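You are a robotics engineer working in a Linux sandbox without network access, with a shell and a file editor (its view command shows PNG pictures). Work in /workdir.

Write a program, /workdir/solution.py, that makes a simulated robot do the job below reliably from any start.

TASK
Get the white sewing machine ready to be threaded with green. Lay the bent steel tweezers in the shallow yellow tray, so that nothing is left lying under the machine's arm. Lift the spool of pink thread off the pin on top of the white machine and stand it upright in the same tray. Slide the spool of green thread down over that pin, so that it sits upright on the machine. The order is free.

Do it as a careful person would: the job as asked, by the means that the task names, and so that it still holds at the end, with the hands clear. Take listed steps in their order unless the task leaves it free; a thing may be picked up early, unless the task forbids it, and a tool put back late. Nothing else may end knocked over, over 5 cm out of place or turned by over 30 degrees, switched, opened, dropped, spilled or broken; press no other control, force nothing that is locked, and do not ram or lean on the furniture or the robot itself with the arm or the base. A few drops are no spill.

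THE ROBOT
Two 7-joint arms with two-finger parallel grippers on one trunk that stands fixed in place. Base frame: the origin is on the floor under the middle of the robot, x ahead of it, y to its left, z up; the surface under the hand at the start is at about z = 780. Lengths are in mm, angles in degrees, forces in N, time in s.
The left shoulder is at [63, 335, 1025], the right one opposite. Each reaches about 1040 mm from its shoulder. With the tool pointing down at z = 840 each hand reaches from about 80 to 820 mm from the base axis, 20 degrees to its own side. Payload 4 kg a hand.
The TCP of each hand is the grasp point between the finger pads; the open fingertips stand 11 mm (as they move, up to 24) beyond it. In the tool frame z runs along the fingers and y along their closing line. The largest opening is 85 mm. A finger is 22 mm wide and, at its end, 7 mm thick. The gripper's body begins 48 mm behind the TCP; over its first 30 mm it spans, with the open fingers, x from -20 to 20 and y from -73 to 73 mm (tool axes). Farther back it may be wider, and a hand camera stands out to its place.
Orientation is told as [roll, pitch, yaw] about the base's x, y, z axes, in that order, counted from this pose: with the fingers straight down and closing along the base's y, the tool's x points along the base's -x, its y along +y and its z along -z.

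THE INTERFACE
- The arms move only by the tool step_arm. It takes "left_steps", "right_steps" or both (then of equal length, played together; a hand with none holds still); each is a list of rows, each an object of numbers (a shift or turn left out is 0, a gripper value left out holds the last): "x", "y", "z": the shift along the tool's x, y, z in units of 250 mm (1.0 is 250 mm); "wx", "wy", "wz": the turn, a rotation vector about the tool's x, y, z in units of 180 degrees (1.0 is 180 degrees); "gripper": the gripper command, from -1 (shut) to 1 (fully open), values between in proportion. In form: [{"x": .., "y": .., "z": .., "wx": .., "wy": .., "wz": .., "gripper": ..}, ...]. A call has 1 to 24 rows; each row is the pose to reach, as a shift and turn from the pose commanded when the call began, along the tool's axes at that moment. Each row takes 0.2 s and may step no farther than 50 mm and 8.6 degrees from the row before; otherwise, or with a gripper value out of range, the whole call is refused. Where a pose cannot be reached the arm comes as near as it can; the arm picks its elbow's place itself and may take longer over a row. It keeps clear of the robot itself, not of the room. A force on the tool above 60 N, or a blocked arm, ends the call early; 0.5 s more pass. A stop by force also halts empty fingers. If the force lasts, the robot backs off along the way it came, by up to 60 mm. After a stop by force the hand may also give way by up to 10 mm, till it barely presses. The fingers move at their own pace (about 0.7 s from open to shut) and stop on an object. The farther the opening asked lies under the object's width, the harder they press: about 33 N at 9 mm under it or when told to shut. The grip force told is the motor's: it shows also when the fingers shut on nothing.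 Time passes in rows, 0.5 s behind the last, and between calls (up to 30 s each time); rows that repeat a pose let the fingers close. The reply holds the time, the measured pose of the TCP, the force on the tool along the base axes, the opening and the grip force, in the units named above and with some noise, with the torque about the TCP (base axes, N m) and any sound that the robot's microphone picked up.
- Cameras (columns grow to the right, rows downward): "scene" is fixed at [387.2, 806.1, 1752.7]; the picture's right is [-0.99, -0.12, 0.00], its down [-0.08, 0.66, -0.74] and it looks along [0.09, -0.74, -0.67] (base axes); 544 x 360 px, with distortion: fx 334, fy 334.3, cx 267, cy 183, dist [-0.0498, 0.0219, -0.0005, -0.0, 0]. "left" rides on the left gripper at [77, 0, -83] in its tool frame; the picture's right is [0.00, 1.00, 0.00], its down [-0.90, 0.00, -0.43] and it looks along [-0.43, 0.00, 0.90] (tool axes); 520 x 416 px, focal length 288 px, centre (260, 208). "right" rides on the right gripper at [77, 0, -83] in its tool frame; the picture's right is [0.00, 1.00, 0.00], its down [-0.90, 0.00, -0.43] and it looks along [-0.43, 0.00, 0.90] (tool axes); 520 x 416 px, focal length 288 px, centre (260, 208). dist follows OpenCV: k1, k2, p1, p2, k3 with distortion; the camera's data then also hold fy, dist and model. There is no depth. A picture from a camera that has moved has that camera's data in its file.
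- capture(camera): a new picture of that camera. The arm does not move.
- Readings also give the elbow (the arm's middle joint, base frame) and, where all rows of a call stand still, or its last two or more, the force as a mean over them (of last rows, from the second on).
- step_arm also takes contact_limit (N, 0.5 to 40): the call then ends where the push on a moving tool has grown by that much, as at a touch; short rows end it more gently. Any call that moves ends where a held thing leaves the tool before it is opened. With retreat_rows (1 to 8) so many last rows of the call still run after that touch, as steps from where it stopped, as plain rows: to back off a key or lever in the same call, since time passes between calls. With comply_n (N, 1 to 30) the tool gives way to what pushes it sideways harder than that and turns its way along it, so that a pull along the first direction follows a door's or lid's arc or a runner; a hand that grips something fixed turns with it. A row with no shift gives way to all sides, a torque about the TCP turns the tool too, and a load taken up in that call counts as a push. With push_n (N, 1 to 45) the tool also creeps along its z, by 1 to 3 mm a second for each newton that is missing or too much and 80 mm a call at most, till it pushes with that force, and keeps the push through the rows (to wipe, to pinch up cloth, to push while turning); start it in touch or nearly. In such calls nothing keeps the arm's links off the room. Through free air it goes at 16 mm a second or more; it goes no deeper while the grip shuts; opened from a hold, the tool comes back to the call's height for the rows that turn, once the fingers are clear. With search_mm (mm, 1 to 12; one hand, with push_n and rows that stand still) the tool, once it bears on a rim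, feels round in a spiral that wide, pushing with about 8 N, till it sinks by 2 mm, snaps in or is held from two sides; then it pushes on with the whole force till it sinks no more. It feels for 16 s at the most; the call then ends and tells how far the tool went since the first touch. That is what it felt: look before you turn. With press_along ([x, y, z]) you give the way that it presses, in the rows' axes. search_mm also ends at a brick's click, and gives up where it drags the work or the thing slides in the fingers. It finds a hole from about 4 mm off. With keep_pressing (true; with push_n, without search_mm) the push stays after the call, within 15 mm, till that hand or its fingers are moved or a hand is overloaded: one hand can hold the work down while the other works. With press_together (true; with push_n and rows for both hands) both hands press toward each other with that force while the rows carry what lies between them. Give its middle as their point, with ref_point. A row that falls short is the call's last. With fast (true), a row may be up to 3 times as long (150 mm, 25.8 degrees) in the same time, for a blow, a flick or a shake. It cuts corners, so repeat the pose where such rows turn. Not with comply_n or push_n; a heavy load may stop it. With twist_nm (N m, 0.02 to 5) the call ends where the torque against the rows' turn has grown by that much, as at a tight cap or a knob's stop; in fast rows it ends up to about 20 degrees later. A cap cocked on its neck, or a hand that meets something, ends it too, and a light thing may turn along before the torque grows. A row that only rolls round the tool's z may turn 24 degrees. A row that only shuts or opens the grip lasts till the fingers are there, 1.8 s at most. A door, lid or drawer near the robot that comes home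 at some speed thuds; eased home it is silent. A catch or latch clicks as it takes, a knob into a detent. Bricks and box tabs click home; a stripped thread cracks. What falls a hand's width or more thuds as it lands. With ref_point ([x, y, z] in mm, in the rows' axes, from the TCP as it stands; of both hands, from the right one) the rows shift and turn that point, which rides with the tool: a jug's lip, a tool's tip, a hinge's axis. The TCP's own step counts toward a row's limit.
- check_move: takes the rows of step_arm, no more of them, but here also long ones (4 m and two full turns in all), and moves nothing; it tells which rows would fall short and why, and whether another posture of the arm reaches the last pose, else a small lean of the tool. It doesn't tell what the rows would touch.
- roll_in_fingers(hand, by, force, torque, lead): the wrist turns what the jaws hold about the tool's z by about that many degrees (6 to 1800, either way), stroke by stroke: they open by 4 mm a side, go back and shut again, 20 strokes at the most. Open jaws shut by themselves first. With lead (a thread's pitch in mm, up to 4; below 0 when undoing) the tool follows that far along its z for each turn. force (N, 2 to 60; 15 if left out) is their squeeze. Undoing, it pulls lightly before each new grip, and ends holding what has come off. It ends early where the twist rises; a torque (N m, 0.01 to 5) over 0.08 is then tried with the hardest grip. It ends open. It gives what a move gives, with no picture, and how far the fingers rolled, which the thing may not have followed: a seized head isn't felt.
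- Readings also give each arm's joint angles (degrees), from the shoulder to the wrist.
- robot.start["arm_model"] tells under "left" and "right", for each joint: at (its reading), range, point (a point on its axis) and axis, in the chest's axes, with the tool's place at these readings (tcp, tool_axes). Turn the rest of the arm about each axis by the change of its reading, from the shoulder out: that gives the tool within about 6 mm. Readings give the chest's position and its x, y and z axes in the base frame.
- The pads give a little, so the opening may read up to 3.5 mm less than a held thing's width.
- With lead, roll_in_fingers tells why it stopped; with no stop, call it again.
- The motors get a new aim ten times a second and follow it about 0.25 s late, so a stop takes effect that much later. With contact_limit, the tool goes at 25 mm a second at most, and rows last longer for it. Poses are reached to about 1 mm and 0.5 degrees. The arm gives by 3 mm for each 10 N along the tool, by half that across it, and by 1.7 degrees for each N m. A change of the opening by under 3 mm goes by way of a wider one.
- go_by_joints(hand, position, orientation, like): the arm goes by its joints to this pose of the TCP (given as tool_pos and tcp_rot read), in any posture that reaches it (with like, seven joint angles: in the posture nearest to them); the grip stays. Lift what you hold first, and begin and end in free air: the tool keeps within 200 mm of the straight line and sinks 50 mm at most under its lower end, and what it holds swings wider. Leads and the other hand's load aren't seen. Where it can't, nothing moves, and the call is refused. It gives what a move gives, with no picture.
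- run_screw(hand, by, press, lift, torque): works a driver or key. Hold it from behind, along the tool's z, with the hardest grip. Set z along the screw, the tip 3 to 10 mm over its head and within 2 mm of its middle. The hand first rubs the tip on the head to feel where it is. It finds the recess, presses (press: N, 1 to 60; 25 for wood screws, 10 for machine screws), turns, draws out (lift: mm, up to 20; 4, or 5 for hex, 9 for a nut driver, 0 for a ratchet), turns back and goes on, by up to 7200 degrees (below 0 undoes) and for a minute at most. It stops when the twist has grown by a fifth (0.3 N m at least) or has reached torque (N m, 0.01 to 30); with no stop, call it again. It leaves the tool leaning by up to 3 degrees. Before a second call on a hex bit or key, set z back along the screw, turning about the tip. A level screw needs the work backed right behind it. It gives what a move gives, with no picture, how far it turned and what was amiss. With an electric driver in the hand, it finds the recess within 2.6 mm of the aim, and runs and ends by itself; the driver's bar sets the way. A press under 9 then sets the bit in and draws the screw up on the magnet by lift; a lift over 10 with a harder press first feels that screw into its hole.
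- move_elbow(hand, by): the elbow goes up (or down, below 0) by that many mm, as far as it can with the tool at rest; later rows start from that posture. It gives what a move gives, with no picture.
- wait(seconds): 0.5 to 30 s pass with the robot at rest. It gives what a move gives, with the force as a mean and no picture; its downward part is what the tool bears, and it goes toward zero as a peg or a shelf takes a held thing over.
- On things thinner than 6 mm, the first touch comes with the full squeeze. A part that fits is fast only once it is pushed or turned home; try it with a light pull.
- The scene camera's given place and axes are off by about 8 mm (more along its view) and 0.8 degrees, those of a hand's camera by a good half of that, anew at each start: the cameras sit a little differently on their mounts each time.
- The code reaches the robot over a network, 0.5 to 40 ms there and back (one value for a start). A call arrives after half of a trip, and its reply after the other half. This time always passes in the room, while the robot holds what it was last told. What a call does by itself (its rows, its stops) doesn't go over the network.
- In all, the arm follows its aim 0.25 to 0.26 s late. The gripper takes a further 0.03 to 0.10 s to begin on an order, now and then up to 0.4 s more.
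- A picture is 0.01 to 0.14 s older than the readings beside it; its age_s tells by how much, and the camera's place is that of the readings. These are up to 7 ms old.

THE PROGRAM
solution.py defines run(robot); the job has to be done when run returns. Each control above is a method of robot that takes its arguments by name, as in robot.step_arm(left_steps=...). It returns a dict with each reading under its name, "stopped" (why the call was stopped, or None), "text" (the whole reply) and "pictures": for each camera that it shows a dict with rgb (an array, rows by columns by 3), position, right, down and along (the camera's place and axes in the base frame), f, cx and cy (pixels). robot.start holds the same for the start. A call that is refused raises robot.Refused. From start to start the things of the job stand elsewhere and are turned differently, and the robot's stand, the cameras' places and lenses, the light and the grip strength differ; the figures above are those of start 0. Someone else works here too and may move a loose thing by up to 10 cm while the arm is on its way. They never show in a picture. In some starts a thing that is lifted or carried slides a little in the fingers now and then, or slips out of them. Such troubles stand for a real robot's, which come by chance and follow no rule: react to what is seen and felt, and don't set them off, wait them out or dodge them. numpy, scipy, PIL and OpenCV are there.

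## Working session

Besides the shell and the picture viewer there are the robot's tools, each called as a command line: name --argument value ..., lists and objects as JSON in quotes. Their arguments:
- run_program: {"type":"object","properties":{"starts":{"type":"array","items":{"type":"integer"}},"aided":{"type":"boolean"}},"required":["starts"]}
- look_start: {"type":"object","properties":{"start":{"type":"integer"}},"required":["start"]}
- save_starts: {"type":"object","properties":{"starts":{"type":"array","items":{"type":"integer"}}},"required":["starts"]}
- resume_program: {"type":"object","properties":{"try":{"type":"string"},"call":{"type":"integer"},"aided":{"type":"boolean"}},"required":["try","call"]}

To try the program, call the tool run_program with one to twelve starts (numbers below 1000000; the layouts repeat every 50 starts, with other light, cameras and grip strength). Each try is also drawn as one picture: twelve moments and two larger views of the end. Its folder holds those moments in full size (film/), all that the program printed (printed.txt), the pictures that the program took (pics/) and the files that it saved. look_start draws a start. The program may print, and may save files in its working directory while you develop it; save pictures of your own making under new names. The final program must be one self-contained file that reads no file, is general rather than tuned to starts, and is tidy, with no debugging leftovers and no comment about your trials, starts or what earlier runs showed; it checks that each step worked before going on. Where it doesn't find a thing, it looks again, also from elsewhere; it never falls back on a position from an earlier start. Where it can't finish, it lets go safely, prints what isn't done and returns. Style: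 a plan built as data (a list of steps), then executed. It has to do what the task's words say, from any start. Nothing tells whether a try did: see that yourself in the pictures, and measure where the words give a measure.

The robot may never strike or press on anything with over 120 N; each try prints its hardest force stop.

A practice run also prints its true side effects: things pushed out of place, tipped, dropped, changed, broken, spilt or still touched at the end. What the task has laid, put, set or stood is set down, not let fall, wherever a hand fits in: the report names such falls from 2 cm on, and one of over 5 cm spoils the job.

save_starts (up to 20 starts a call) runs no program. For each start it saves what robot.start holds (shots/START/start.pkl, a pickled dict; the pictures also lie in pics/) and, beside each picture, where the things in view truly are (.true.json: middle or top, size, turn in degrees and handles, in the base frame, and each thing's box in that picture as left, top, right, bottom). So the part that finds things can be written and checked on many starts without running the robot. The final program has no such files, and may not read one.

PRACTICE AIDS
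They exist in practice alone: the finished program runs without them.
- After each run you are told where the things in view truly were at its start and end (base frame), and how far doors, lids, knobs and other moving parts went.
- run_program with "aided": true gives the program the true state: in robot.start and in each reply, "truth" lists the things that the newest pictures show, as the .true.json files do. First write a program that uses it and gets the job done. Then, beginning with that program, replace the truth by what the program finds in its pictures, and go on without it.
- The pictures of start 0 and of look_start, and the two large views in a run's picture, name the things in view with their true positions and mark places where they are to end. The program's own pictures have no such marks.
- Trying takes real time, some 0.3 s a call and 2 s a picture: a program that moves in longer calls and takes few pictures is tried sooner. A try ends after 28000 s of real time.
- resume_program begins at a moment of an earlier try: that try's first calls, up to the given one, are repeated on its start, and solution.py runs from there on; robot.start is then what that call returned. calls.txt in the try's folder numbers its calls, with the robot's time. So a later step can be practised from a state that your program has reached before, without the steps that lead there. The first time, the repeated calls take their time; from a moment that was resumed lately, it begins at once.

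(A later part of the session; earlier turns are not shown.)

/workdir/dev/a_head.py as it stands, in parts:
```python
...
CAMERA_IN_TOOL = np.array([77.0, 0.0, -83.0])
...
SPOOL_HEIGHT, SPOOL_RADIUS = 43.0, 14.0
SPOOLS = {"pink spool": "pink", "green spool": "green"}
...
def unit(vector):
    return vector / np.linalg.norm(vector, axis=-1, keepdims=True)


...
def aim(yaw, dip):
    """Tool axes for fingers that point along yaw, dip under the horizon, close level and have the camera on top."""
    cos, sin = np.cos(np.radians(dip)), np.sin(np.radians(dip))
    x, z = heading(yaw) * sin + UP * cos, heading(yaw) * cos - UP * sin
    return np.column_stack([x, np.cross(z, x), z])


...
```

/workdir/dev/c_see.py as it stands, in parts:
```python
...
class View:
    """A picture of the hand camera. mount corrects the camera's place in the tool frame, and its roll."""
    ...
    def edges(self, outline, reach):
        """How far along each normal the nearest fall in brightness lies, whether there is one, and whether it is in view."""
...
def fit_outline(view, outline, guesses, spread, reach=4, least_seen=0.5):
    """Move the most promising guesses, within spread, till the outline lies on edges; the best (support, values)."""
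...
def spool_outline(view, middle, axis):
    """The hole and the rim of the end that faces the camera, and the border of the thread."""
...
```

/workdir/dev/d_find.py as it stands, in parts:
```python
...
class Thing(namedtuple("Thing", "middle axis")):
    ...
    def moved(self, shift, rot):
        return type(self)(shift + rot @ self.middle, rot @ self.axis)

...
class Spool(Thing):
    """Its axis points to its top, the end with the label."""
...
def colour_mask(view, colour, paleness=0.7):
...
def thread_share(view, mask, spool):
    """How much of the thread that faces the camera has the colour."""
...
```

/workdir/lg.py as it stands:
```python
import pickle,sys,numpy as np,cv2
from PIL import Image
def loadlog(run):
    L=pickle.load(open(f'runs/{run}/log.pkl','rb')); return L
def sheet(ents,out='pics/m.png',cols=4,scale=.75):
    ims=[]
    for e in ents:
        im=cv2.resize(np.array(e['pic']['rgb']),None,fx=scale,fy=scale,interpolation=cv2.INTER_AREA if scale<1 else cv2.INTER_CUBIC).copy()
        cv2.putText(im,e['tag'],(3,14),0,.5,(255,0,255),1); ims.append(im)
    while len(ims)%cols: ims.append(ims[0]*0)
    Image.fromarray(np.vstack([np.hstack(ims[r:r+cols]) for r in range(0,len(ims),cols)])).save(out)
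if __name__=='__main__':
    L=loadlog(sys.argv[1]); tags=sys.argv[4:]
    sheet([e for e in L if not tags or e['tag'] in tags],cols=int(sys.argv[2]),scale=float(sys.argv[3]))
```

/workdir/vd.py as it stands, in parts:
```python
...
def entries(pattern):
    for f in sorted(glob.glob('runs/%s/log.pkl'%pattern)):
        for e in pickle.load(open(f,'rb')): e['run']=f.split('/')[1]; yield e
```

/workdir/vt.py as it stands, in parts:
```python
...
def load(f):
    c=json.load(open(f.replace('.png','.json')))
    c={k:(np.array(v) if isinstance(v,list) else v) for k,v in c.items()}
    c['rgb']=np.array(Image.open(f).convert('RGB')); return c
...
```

View /workdir/pics/z.png

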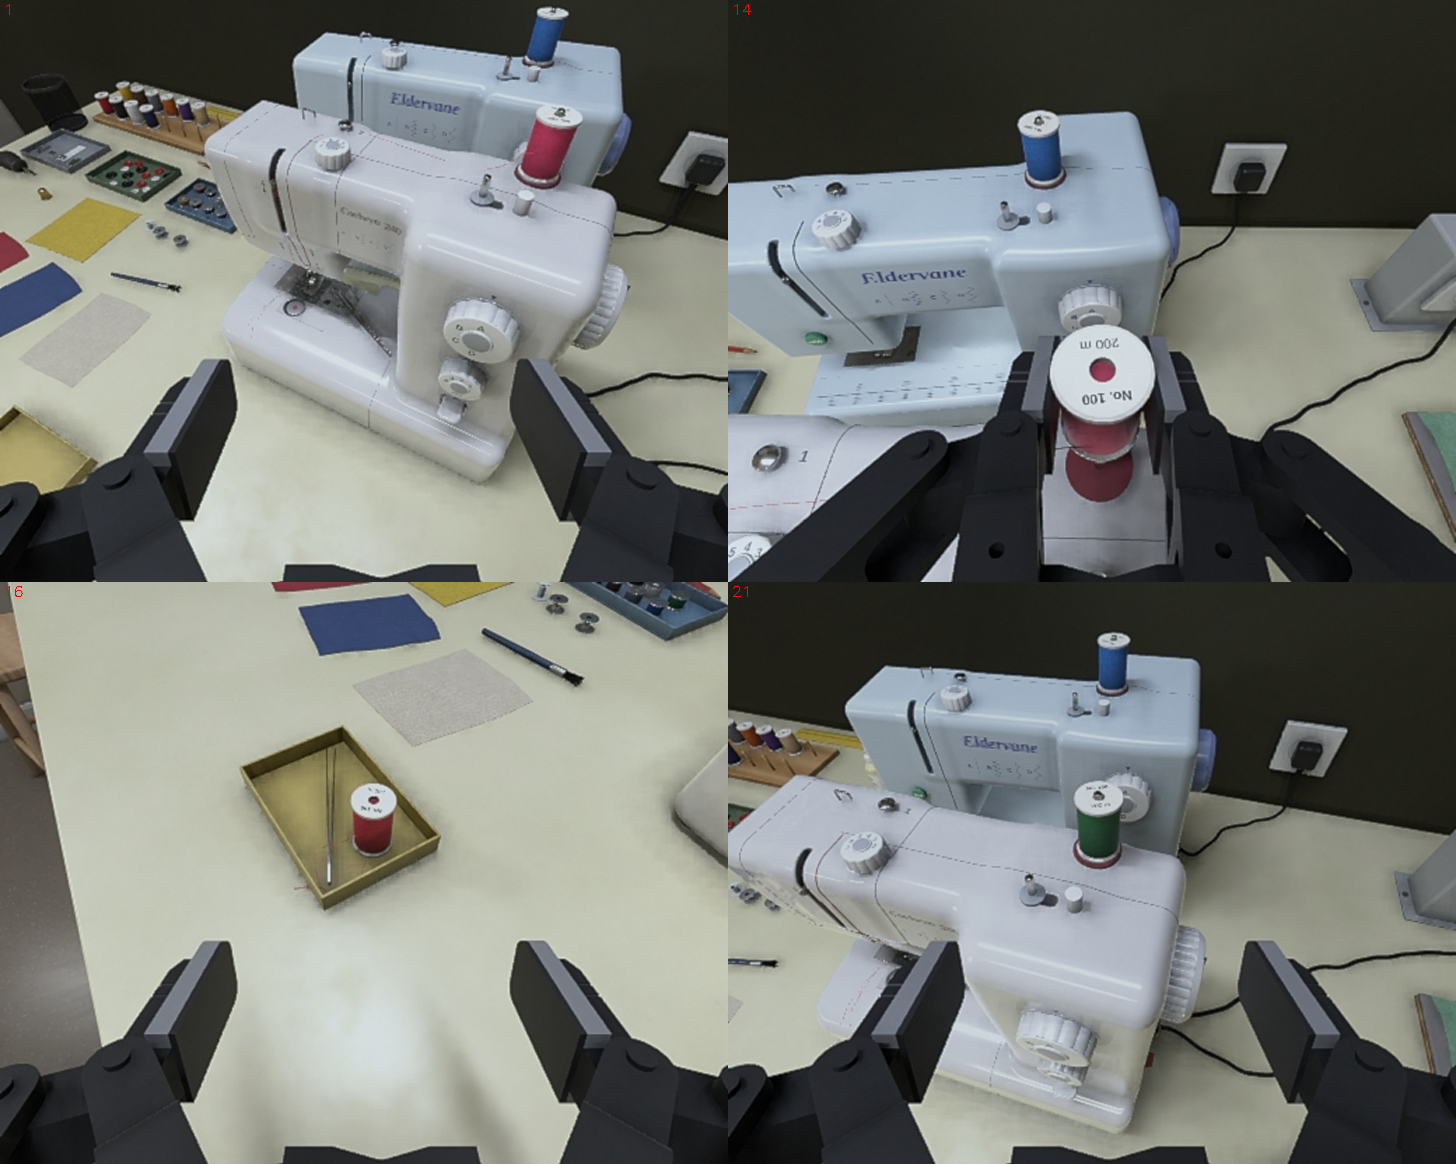

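View /workdir/pics/z1.png

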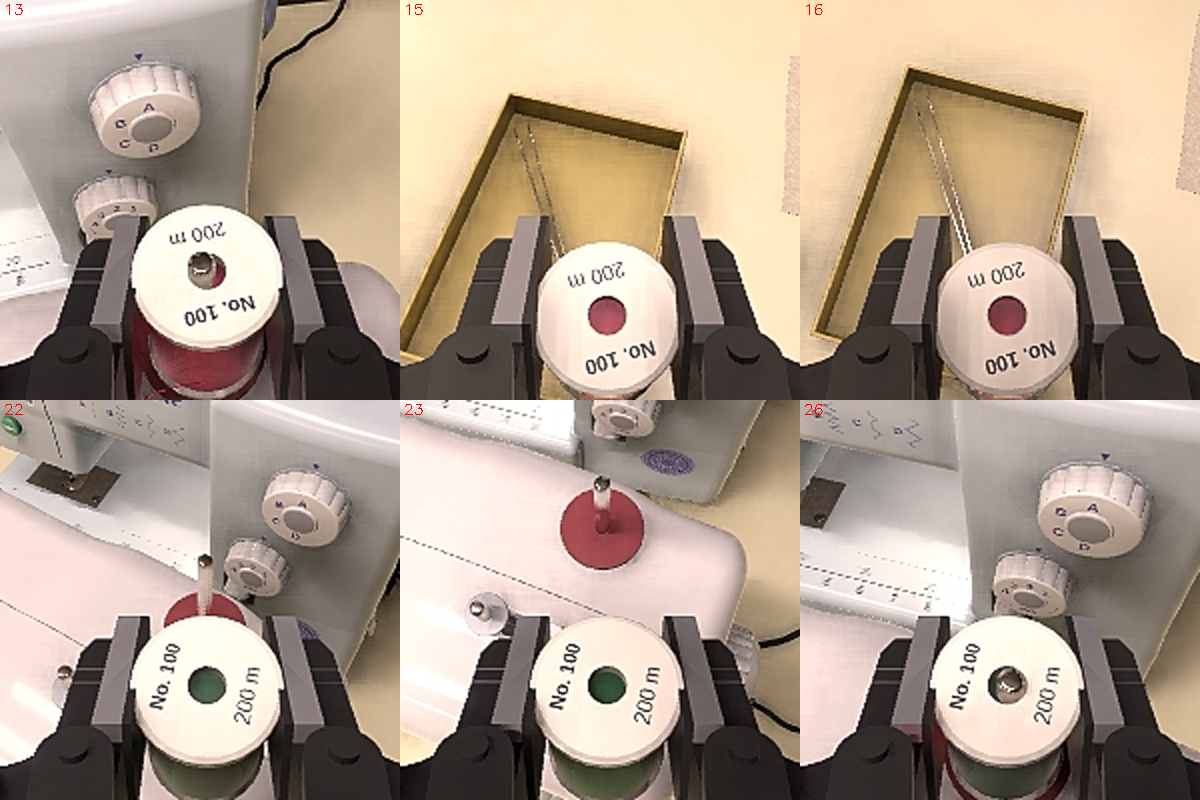

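```bash
cd /workdir && cat tv5.py vd.py; python3 - <<'P'
import pickle
L=pickle.load(open('/workdir/runs/024_start7/log.pkl','rb'))
print([o for o in L[15]['truth'] if o['name']=='thread spool'])
P
```

```text
from vd import *
import time,sys,os
cv2.setNumThreads(1)
if not os.path.exists('heldcases.pkl'):
    C=[]
    for r in RUNS+['012_start3']:
        L=loadlog(r); e=[e for e in L if e['tag']=='twdone'][0]; m=find_mount(View(e['pic'],e['gap'],np.zeros(4)))
        for e in L:
            if 20<e['gap']<30:
                o=min([o for o in e['truth'] if o['name']=='thread spool'],key=lambda o:np.linalg.norm(o['centre']-e['pose'][0]))
                C.append(dict(run=r,tag=e['tag'],pic=e['pic'],gap=e['gap'],mount=m,o=o))
    pickle.dump(C,open('heldcases.pkl','wb'))
C=pickle.load(open('heldcases.pkl','rb')); ims=[]; last=None; E=[]
for c in C:
    v=View(c['pic'],c['gap'],c['mount']); o=c['o']
    if c['tag'] in('down','pinkheld'): continue
    t=time.time(); h=find_held_spool(v,'green' if c['tag'] in('greenheld','prepin','overpin') else 'pink'); t=time.time()-t
    if c['run']!=last: print('\n'+c['run'],'%.1fs'%t,end=' ')
    last=c['run']
    if h is None: print(c['tag'],'MISS',end=' | '); out=[]
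    else:
        a=v.tool_rot@h.axis; d=v.tool_rot.T@(v.from_tool(h.middle)-o['centre']); E.append(d)
        print(c['tag'],np.round(d,1),'%.1f/%d'%(np.degrees(np.arccos(min(1,a[2]))),o['tilt']),end=' | '); out=[spool_outline(v,v.from_tool(h.middle),a)]
    if c['tag'] in('pinkheld','pinbare','overtray2','greenheld','prepin','down') and c['run']!='012_start3': ims.append(draw(v,out,box=(195,220,130,150),s=2))
print('\nmean',np.mean(E,0),'sd',np.std(E,0))
grid(ims,6)
"""dev helpers for vision"""
import pickle,glob,numpy as np,cv2
from PIL import Image
from lg import loadlog
exec(''.join(open('dev/'+f).read() for f in('a_head.py','b_arm.py','c_see.py','d_find.py','e_job.py')))
cv2.setNumThreads(1)
np.set_printoptions(precision=2,suppress=True,linewidth=170)
RUNS=['019_start%d'%n for n in(3,0,4,8,9,13)]
def draw(view,outs,box=None,s=2,mask=False):
    im=view.rgb.astype(np.uint8)
    if mask: im=(im*(.55+.45*view.clear[...,None])+(1-view.clear[...,None])*[0,0,90]).astype(np.uint8)
    x,y,w,h=box or (0,0,520,416)
    im=cv2.copyMakeBorder(im,300,300,300,300,0)[y+300:y+h+300,x+300:x+w+300]
    im=cv2.resize(im,None,fx=s,fy=s,interpolation=cv2.INTER_CUBIC)
    for o in outs:
        for p in (o[0] if isinstance(o,tuple) else o): cv2.circle(im,(int((p[0]-x+.5)*s),int((p[1]-y+.5)*s)),1,(0,255,255),-1)
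    return im
def grid(ims,cols,f='pics/z.png'):
    h=max(i.shape[0] for i in ims); w=max(i.shape[1] for i in ims)
    ims=[cv2.copyMakeBorder(i,0,h-i.shape[0],0,w-i.shape[1],0) for i in ims]
    while len(ims)%cols: ims.append(ims[0]*0)
    Image.fromarray(np.vstack([np.hstack(ims[r:r+cols]) for r in range(0,len(ims),cols)])).save(f)
KIND={'tray':Tray,'tweezers':Tweezers,'pink spool':Spool,'green spool':Spool}
def replay(e):
    """a Survey in the state of a log entry, whose picture() is that entry's"""
    s=Survey.__new__(Survey); s.fixtures=placed_boxes(FIXTURES); s.facing=e['facing']; s.held=e['held']; s.hold=None
    if e['pin'] is not None: s.set_machine(e['pin'])
    s.things={k:KIND[k](*t) for k,t in e['things'].items()}
    v=View(e['pic'],e['gap'],e['mount']); v.hide_hand(); s.picture=lambda:v
    return s,v
def old_entries():
    for c in pickle.load(open('twcases.pkl','rb')):
        if c['tag'] in('pretw','twout'): yield dict(run=c['run'],tag=c['tag'],pic=c['pic'],gap=c['gap'],mount=c['mount'],pin=c['pin'],facing=0,held=None,things={},near=c['around'],truth=[c['tw']] if c['tw'] else [])
def entries(pattern):
    for f in sorted(glob.glob('runs/%s/log.pkl'%pattern)):
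        for e in pickle.load(open(f,'rb')): e['run']=f.split('/')[1]; yield e
[{'name': 'thread spool', 'centre': [405.0, 165.0, 892.0], 'size': [28.0, 28.0, 43.0], 'yaw': -149.0, 'tilt': 7, 'foot_top_z': [869.0, 915.0]}, {'name': 'thread spool', 'centre': [285.0, 185.0, 801.0], 'size': [28.0, 28.0, 43.0], 'yaw': 89.0, 'tilt': 0, 'foot_top_z': [780.0, 823.0]}]
```

```bash
cd /workdir && cat > tv9.py <<'P'
"""held spool diagnostics on logs"""
from vd import *
import sys
last=None
for e in entries(sys.argv[1]):
    if e['held'] not in SPOOLS: continue
    v=View(e['pic'],e['gap'],e['mount']); colour=SPOOLS[e['held']]
    T=[o for o in e['truth'] if o['name']=='thread spool']
    if not T: continue
    o=min(T,key=lambda o:np.linalg.norm(o['centre']-e['pose'][0]))
    def spool(end,axis): return Spool(end-unit(axis)*SPOOL_HEIGHT/2,unit(axis))
    def outline(end,axis): return spool_outline(v,*spool(end,axis).moved(v.tool_pos,v.tool_rot))
    ends=[(x,0,z) for x in range(-14,21,2) for z in range(-14,23,4)]
    s0,end=fit_outline(v,lambda end:outline(end,CAMERA_IN_TOOL-end),ends,[6,1,6],reach=5)
    guesses=[np.r_[end,aim(0,dip)[2]] for dip in range(-10,80,4)]
    s1,val=fit_outline(v,lambda v:outline(v[:3],v[3:]),guesses,[6,1,6,.2,.01,.2],reach=6,least_seen=1)
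    sl=spool(val[:3],val[3:]); ts=thread_share(v,colour_mask(v,colour),sl.moved(v.tool_pos,v.tool_rot))
    def rep(h):
        w=h.moved(v.tool_pos,v.tool_rot); return '%4.1f(%4.1f) d%3.1f'%(np.degrees(np.arctan2(-h.axis[2],h.axis[0])),np.degrees(np.arccos(min(1,w.axis[2]))),np.linalg.norm(w.middle-o['centre']))
    if e['run']!=last: print(e['run']); last=e['run']
    print('  ',e['tag'],colour[0],'end',np.round(end,1)[[0,2]],np.round(val[[0,2]],1),'%.2f %.2f ts %.2f'%(s0,s1,ts),'sl',rep(sl),'cam',rep(spool(end,CAMERA_IN_TOOL-end)),'true',o['tilt'])
P
python3 tv9.py '02[234]_*' | cut -c1-150
```

```text
022_start13
   27 p end [10.2  3.3] [12.9  0.9] 0.57 0.69 ts 0.45 sl 26.2( 0.4) d0.8 cam 52.2(26.1) d9.9 true 0
   28 p end [9.  4.4] [13.   0.8] 0.61 0.79 ts 0.51 sl 25.9( 0.8) d0.7 cam 52.1(26.0) d10.7 true 0
   29 p end [9.3 4.1] [13.   0.9] 0.64 0.77 ts 0.00 sl 25.5( 0.8) d1.5 cam 52.2(26.3) d10.0 true 0
   35 g end [21.5  8.9] [23.9  5.6] 0.45 0.54 ts 0.86 sl 24.6( 5.3) d1.6 cam 58.8(28.9) d13.8 true 4
   38 g end [12.   2.5] [14.8  0. ] 0.56 0.82 ts 0.53 sl 25.7( 0.0) d1.2 cam 52.8(26.7) d10.1 true 0
   39 g end [10.7  3.8] [16.5 -1.7] 0.54 0.71 ts 0.00 sl 20.3( 5.2) d4.8 cam 52.6(27.2) d10.7 true 0
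022_start4
   10 p end [12.4  0.1] [12.5  0.2] 0.77 0.74 ts 0.86 sl 30.4( 0.0) d1.2 cam 52.2(22.2) d8.8 true 0
   11 p end [12.3  0.3] [12.6  0.1] 0.77 0.79 ts 0.86 sl 30.2( 0.0) d1.2 cam 52.2(22.2) d8.4 true 0
   12 p end [12.2  0.4] [12.6  0.1] 0.76 0.72 ts 0.47 sl 29.9( 0.6) d1.0 cam 52.2(21.9) d9.2 true 0
   16 g end [11.2 -2.3] [11.5 -2.4] 0.79 0.70 ts 0.55 sl 30.5( 0.5) d0.6 cam 50.8(20.9) d8.0 true 1
   17 g end [11.4 -2.5] [11.6 -2.5] 0.79 0.73 ts 0.00 sl 29.7( 1.1) d0.4 cam 50.8(20.2) d8.1 true 0
022_start8
   14 p end [10.3 -2.1] [11.1 -2.8] 0.75 0.75 ts 0.80 sl 31.0( 0.9) d1.0 cam 50.5(20.3) d8.3 true 0
   15 p end [ 9.9 -1.7] [11.4 -3.1] 0.75 0.85 ts 0.81 sl 30.6( 0.3) d0.8 cam 50.5(20.3) d8.2 true 0
   16 p end [ 3. -6.] [ 3.5 -6.2] 0.82 0.62 ts 0.00 sl 36.6( 5.9) d0.6 cam 46.1(15.4) d4.0 true 6
   17 p end [ 4.5 -7.5] [ 3.6 -6.4] 0.68 0.49 ts 0.00 sl 37.1( 9.2) d0.3 cam 46.2( 0.0) d3.7 true 9
   29 g end [17.3 12.7] [23.7  3.7] 0.36 0.56 ts 0.90 sl 30.3( 0.6) d1.9 cam 58.1(28.0) d18.0 true 180
   30 g end [-6.3 17.5] [-2.5 13. ] 0.47 0.50 ts 0.00 sl 25.4( 4.7) d28.9 cam 50.3(20.2) d33.1 true 180
   31 g end [17.4 13.2] [24.5  2.5] 0.60 0.69 ts 0.13 sl 27.5( 2.1) d1.0 cam 58.2(28.6) d18.1 true 180
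022_start9
   19 p end [13.5 -1.8] [13.6 -1.7] 0.77 0.74 ts 0.78 sl 31.4( 1.5) d1.1 cam 52.0(22.0) d6.8 true 1
   20 p end [13.1 -1.5] [13.6 -1.7] 0.80 0.80 ts 0.96 sl 31.1( 1.2) d0.4 cam 51.9(22.0) d7.3 true 1
   21 p end [13.  -1.3] [13.5 -1.5] 0.80 0.74 ts 0.44 sl 30.8( 0.4) d1.1 cam 51.9(21.0) d7.2 true 0
   22 p end [12.3 -1.9] [12.6 -1.9] 0.85 0.77 ts 0.00 sl 33.1( 1.6) d1.0 cam 51.4(16.7) d6.0 true 2
   26 g end [ 7.6 -4.3] [ 8.8 -5.2] 0.78 0.69 ts 0.00 sl 33.6( 3.5) d0.6 cam 48.6(18.4) d5.5 true 3
   27 g end [ 7.6 -4.2] [ 8.8 -5.2] 0.77 0.75 ts 0.00 sl 33.5( 3.3) d1.1 cam 48.6(18.5) d4.7 true 4
   28 g end [ 7.4 -4.1] [ 9.  -5.4] 0.75 0.72 ts 0.00 sl 33.7( 1.5) d1.7 cam 48.6(16.4) d4.5 true 1
023_start13
   10 p end [9.1 5.2] [12.9  1.8] 0.59 0.71 ts 0.51 sl 26.2( 0.7) d0.7 cam 52.4(26.4) d11.1 true 0
   11 p end [9.2 5.1] [13.   1.7] 0.59 0.79 ts 0.60 sl 25.9( 0.4) d0.8 cam 52.4(26.4) d11.3 true 0
   12 p end [9.5 3.3] [12.7  0.5] 0.67 0.76 ts 0.00 sl 26.8( 1.0) d1.4 cam 52.0(26.1) d9.2 true 2
   16 g end [10.5 -3.1] [12.3 -4.3] 0.75 0.79 ts 0.00 sl 29.7( 3.8) d0.7 cam 50.2(24.3) d7.2 true 4
   17 g end [10.5 -3.1] [14.1 -6. ] 0.75 0.70 ts 0.00 sl 22.2( 5.0) d5.1 cam 50.2(23.1) d6.8 true 3
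   18 g end [10.1 -2.7] [13.9 -5.6] 0.73 0.65 ts 0.00 sl 23.5( 4.1) d4.8 cam 50.2(22.6) d7.1 true 3
023_start26
   13 p end [12.8 -2.1] [12.9 -1.8] 0.72 0.68 ts 0.08 sl 29.9( 0.5) d1.1 cam 51.6(21.6) d6.8 true 0
   14 p end [12.8 -2.2] [13. -2.] 0.75 0.77 ts 0.20 sl 29.8( 0.8) d0.8 cam 51.6(21.6) d7.1 true 0
   15 p end [12.7 -2. ] [12.9 -1.9] 0.74 0.74 ts 0.09 sl 29.6( 3.9) d0.7 cam 51.5(17.9) d8.1 true 4
   19 g end [11.4 -0.7] [12.3 -1.2] 0.74 0.88 ts 0.09 sl 27.5( 2.6) d1.8 cam 51.5(21.4) d7.1 true 0
   20 g end [12.2 -1.5] [12.2 -1.1] 0.76 0.76 ts 0.00 sl 28.5( 1.0) d0.8 cam 51.5(24.0) d7.6 true 2
   21 g end [12.1 -1.3] [12.  -0.9] 0.73 0.80 ts 0.00 sl 28.3( 1.0) d1.4 cam 51.5(24.0) d7.4 true 2
023_start8
   10 p end [12.5 -0.4] [13.6 -1.6] 0.68 0.75 ts 0.80 sl 30.9( 0.8) d1.0 cam 52.0(21.9) d9.0 true 0
   11 p end [11.3  0.8] [13.5 -1.6] 0.70 0.85 ts 0.83 sl 30.5( 0.3) d0.4 cam 51.9(21.8) d9.3 true 0
   12 p end [11.5  0.8] [13.5 -1.4] 0.71 0.80 ts 0.09 sl 30.3( 4.3) d1.3 cam 52.0(17.4) d9.6 true 5
   18 g end [ 6.5 -3.2] [ 8.2 -4.7] 0.84 0.82 ts 0.41 sl 31.4( 1.7) d0.5 cam 48.5(18.7) d6.4 true 3
   19 g end [ 6.9 -3.6] [ 8.4 -4.9] 0.76 0.81 ts 0.00 sl 31.3( 1.5) d0.3 cam 48.5(18.6) d6.5 true 3
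023_start9
   10 p end [12.3 -1.4] [12.4 -1.2] 0.79 0.78 ts 0.92 sl 30.9( 0.9) d1.0 cam 51.6(21.6) d7.1 true 0
   11 p end [11.8 -0.8] [12.5 -1.3] 0.80 0.80 ts 0.96 sl 30.6( 0.9) d1.4 cam 51.6(21.6) d6.7 true 0
   12 p end [11.7 -0.5] [12.4 -1.1] 0.81 0.76 ts 0.33 sl 30.5( 4.0) d0.6 cam 51.6(17.1) d7.4 true 4
024_start0
   13 p end [12.9  0.1] [13.1  0.1] 0.71 0.72 ts 0.73 sl 30.0( 0.5) d1.2 cam 52.4(22.4) d9.1 true 0
   14 p end [12.9  0.1] [13.1  0. ] 0.71 0.76 ts 0.74 sl 29.7( 0.0) d1.0 cam 52.4(22.4) d8.7 true 0
   15 p end [12.5  0.6] [13.2 -0.1] 0.71 0.78 ts 0.20 sl 29.6( 0.0) d0.9 cam 52.3(22.7) d9.3 true 0
   19 g end [10.2 -0. ] [10.4 -0.2] 0.80 0.83 ts 0.81 sl 29.8( 0.4) d1.1 cam 51.2(21.2) d8.8 true 0
   20 g end [9.9 0.3] [10.8 -0.6] 0.82 0.86 ts 0.00 sl 27.8( 1.8) d0.8 cam 51.1(21.5) d8.7 true 0
024_start1
   10 p end [11.4 -1.3] [11.9 -1.5] 0.74 0.75 ts 0.84 sl 30.2( 0.0) d0.7 cam 51.2(21.3) d7.9 true 0
   11 p end [11.4 -1.3] [12.  -1.6] 0.73 0.77 ts 0.85 sl 30.0( 0.3) d1.0 cam 51.3(21.3) d7.7 true 0
   12 p end [11.  -0.8] [11.9 -1.4] 0.74 0.74 ts 0.58 sl 29.7( 0.0) d0.2 cam 51.3(21.4) d8.1 true 0
   16 g end [11.6 -1.4] [11.8 -1.3] 0.73 0.71 ts 0.70 sl 30.2( 0.6) d0.6 cam 51.3(21.2) d8.1 true 0
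   17 g end [11.  -0.8] [11.7 -1.3] 0.67 0.73 ts 0.22 sl 30.1( 0.2) d0.6 cam 51.2(20.9) d8.2 true 0
024_start2
   10 p end [12.3 -2. ] [12.5 -1.9] 0.69 0.73 ts 0.62 sl 31.0( 0.8) d0.6 cam 51.4(21.3) d7.4 true 0
   11 p end [12.1 -1.7] [12.6 -2. ] 0.74 0.78 ts 0.68 sl 30.8( 0.9) d0.7 cam 51.4(21.3) d8.1 true 0
   12 p end [11.7 -1.3] [12.5 -1.9] 0.75 0.75 ts 0.00 sl 30.6( 4.2) d0.7 cam 51.4(16.5) d7.1 true 5
   16 g end [10.1 -0.1] [11.1 -1. ] 0.77 0.83 ts 0.54 sl 30.5( 0.4) d1.1 cam 51.1(21.1) d8.1 true 0
   17 g end [9.7 0.1] [10.8 -0.7] 0.78 0.78 ts 0.30 sl 30.9( 0.9) d0.5 cam 51.0(20.7) d7.1 true 0
   18 g end [9.6 0.3] [10.9 -0.8] 0.78 0.79 ts 0.12 sl 30.8( 1.2) d0.3 cam 51.0(21.3) d7.5 true 0
   19 g end [9.5 0.5] [10.9 -0.8] 0.78 0.78 ts 0.07 sl 30.7( 2.0) d0.6 cam 51.0(22.3) d7.5 true 1
   20 g end [9.7 0.2] [10.9 -0.8] 0.78 0.77 ts 0.11 sl 30.7( 1.2) d0.3 cam 51.0(21.5) d7.6 true 1
   21 g end [10.1 -0.2] [11.2 -1.1] 0.77 0.83 ts 0.62 sl 30.3( 0.4) d0.6 cam 51.1(20.3) d7.6 true 1
   22 g end [9.6 0.3] [10.8 -0.7] 0.77 0.78 ts 0.15 sl 30.8( 0.3) d0.6 cam 51.0(20.9) d8.0 true 0
   23 g end [9.6 0.2] [12.7 -2.8] 0.78 0.73 ts 0.00 sl 23.8( 5.8) d4.2 cam 51.0(21.5) d7.7 true 1
024_start5
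   15 p end [12.8 -0.8] [12.6 -0.5] 0.74 0.77 ts 0.78 sl 30.3( 0.6) d1.3 cam 52.0(22.1) d7.9 true 0
   16 p end [12.6 -0.9] [12.6 -0.7] 0.72 0.84 ts 0.80 sl 30.3( 0.2) d0.9 cam 51.9(22.0) d8.2 true 0
   17 p end [11.7 -1.4] [12.  -1.4] 0.78 0.75 ts 0.00 sl 33.9( 3.8) d0.9 cam 51.3(21.2) d5.7 true 4
   21 g end [12.  -1.1] [12.2 -1.1] 0.78 0.78 ts 0.82 sl 29.8( 0.0) d0.7 cam 51.6(21.5) d7.6 true 0
   22 g end [10.8 -1.7] [11.7 -2.4] 0.72 0.82 ts 0.24 sl 28.7( 1.4) d1.3 cam 50.8(20.9) d7.4 true 0
   23 g end [11.1 -1.9] [11.7 -2.4] 0.71 0.87 ts 0.00 sl 28.5( 1.5) d0.6 cam 50.9(21.2) d7.8 true 1
024_start6
   11 p end [12.8 -0.6] [13.2 -0.9] 0.75 0.77 ts 0.84 sl 30.0( 0.7) d0.8 cam 52.1(22.1) d8.9 true 0
   12 p end [13.  -0.8] [13.3 -0.9] 0.74 0.77 ts 0.96 sl 29.8( 0.3) d0.8 cam 52.1(22.1) d8.7 true 0
   13 p end [10.4 -3.3] [11.2 -3.7] 0.75 0.70 ts 0.00 sl 34.7( 0.9) d0.6 cam 50.1(16.3) d5.1 true 1
   17 g end [12.6  0.6] [12.7  0.7] 0.74 0.79 ts 0.81 sl 29.5( 0.8) d1.3 cam 52.4(22.4) d8.3 true 0
   18 g end [12.  -0.2] [12.3 -0.5] 0.76 0.76 ts 0.00 sl 28.7( 0.9) d1.3 cam 51.8(22.4) d7.7 true 1
   19 g end [12.  -0.2] [12.4 -0.5] 0.72 0.73 ts 0.00 sl 28.4( 1.4) d1.3 cam 51.9(22.0) d7.6 true 0
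024_start7
   13 p end [11.9 -0.2] [12.2 -0.4] 0.70 0.74 ts 1.00 sl 30.5( 0.3) d0.9 cam 51.8(21.8) d7.6 true 0
   14 p end [7.1 2.6] [ 9.9 -0.1] 0.72 0.79 ts 1.00 sl 31.3( 1.4) d0.8 cam 50.8(20.8) d8.7 true 1
   15 p end [ 4.6 -4.2] [ 5.4 -4.6] 0.79 0.58 ts 0.00 sl 38.0( 6.6) d1.3 cam 47.4(16.0) d3.2 true 7
   16 p end [ 4.4 -4. ] [ 5.3 -4.6] 0.76 0.57 ts 0.00 sl 38.1( 9.3) d0.8 cam 47.4( 0.3) d3.0 true 9
   22 g end [ 9.4 -1.5] [11. -3.] 0.74 0.61 ts 0.00 sl 33.0( 3.3) d0.2 cam 50.3(20.6) d6.7 true 2
   23 g end [10.9 -3.2] [10.9 -3. ] 0.74 0.65 ts 0.49 sl 32.9(17.6) d0.6 cam 50.4( 0.7) d6.2 true 19
   24 g end [ 9.4 -1.6] [11.  -2.9] 0.74 0.65 ts 0.00 sl 32.8( 0.6) d0.3 cam 50.3(17.6) d6.7 true 1
   25 g end [10.4 -2.6] [11. -3.] 0.73 0.65 ts 0.00 sl 32.8( 0.2) d0.3 cam 50.4(17.6) d6.4 true 1
   26 g end [ 9.9 -2.1] [10.9 -2.9] 0.73 0.62 ts 0.00 sl 33.2( 1.3) d0.8 cam 50.3(18.3) d6.5 true 0
```

```bash
cd /workdir && cat > tv9.py <<'P'
"""held spool diagnostics on logs"""
from vd import *
import sys
def cases():
    for c in pickle.load(open('heldcases.pkl','rb')):
        yield dict(c,held='green spool' if c['tag'] in('greenheld','prepin','overpin','down') else 'pink spool'),c['o']
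    for e in entries(sys.argv[1]):
        T=[o for o in e['truth'] if o['name']=='thread spool']
        if e['held'] in SPOOLS and T: yield e,min(T,key=lambda o:np.linalg.norm(o['centre']-e['pose'][0]))
for e,o in cases():
    v=View(e['pic'],e['gap'],e['mount']); colour=SPOOLS[e['held']]
    def spool(end,axis): return Spool(end-unit(axis)*SPOOL_HEIGHT/2,unit(axis))
    def outline(end,axis): return spool_outline(v,*spool(end,axis).moved(v.tool_pos,v.tool_rot))
    ends=[(x,0,z) for x in range(-14,21,2) for z in range(-14,23,4)]
    s0,end=fit_outline(v,lambda end:outline(end,CAMERA_IN_TOOL-end),ends,[6,1,6],reach=5)
    guesses=[np.r_[end,aim(0,dip)[2]] for dip in range(-10,80,4)]
    s1,val=fit_outline(v,lambda v:outline(v[:3],v[3:]),guesses,[6,1,6,.2,.01,.2],reach=6,least_seen=1)
    sl=spool(val[:3],val[3:]); ts=thread_share(v,colour_mask(v,colour),sl.moved(v.tool_pos,v.tool_rot))
    off,found,seen=v.edges(outline(val[:3],val[3:]),2); w=found*np.exp(-2*(off/2)**2)
    cam=spool(end,CAMERA_IN_TOOL-end)
    def rep(h):
        w=h.moved(v.tool_pos,v.tool_rot); return '%4.1f(%4.1f) d%3.1f'%(np.degrees(np.arctan2(-h.axis[2],h.axis[0])),np.degrees(np.arccos(min(1,w.axis[2]))),np.linalg.norm(w.middle-o['centre']))
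    d=[np.linalg.norm(h.moved(v.tool_pos,v.tool_rot).middle-o['centre']) for h in (sl,cam)]
    if s1<.63 or d[0]>2.5: print(e['run'][1:],e['tag'],colour[0],np.round(val[[0,2]],1),'%.2f %.2f ts %.2f'%(s0,s1,ts),'foot %.1f sides %.1f'%(w[36:50].sum(),w[50:].sum()),'sl',rep(sl),'cam',rep(cam),'true',o['tilt'])
P
python3 tv9.py '02[234]_*' | cut -c1-150
```

```text
19_start4 pinbare p [-7.2  9.7] 0.62 0.38 ts 0.00 foot 0.0 sides 0.0 sl 29.7( 0.0) d6.2 cam 47.5(17.5) d7.7 true 16
19_start4 pretray2 p [-7.2  9.7] 0.74 0.38 ts 0.00 foot 0.0 sides 0.0 sl 48.5(16.3) d5.4 cam 47.7(15.5) d4.8 true 14
19_start4 overtray2 p [-3.7  5. ] 0.86 0.52 ts 0.00 foot 0.0 sides 0.0 sl 44.9(14.9) d1.6 cam 47.5(17.5) d1.7 true 16
22_start13 35 g [23.9  5.6] 0.45 0.54 ts 0.86 foot 9.6 sides 0.2 sl 24.6( 5.3) d1.6 cam 58.8(28.9) d13.8 true 4
22_start13 39 g [16.5 -1.7] 0.54 0.71 ts 0.00 foot 7.5 sides 5.0 sl 20.3( 5.2) d4.8 cam 52.6(27.2) d10.7 true 0
22_start8 16 p [ 3.5 -6.2] 0.82 0.62 ts 0.00 foot 8.7 sides 0.0 sl 36.6( 5.9) d0.6 cam 46.1(15.4) d4.0 true 6
22_start8 17 p [ 3.6 -6.4] 0.68 0.49 ts 0.00 foot 6.8 sides 0.0 sl 37.1( 9.2) d0.3 cam 46.2( 0.0) d3.7 true 9
22_start8 29 g [23.7  3.7] 0.36 0.56 ts 0.90 foot 12.6 sides 1.5 sl 30.3( 0.6) d1.9 cam 58.1(28.0) d18.0 true 180
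22_start8 30 g [-2.5 13. ] 0.47 0.50 ts 0.00 foot 13.7 sides 5.0 sl 25.4( 4.7) d28.9 cam 50.3(20.2) d33.1 true 180
23_start13 17 g [14.1 -6. ] 0.75 0.70 ts 0.00 foot 11.9 sides 0.2 sl 22.2( 5.0) d5.1 cam 50.2(23.1) d6.8 true 3
23_start13 18 g [13.9 -5.6] 0.73 0.65 ts 0.00 foot 9.3 sides 0.0 sl 23.5( 4.1) d4.8 cam 50.2(22.6) d7.1 true 3
24_start2 23 g [12.7 -2.8] 0.78 0.73 ts 0.00 foot 11.2 sides 2.9 sl 23.8( 5.8) d4.2 cam 51.0(21.5) d7.7 true 1
24_start7 15 p [ 5.4 -4.6] 0.79 0.58 ts 0.00 foot 5.8 sides 0.0 sl 38.0( 6.6) d1.3 cam 47.4(16.0) d3.2 true 7
24_start7 16 p [ 5.3 -4.6] 0.76 0.57 ts 0.00 foot 5.8 sides 0.0 sl 38.1( 9.3) d0.8 cam 47.4( 0.3) d3.0 true 9
24_start7 22 g [11. -3.] 0.74 0.61 ts 0.00 foot 5.9 sides 0.0 sl 33.0( 3.3) d0.2 cam 50.3(20.6) d6.7 true 2
24_start7 26 g [10.9 -2.9] 0.73 0.62 ts 0.00 foot 6.9 sides 0.0 sl 33.2( 1.3) d0.8 cam 50.3(18.3) d6.5 true 0
```

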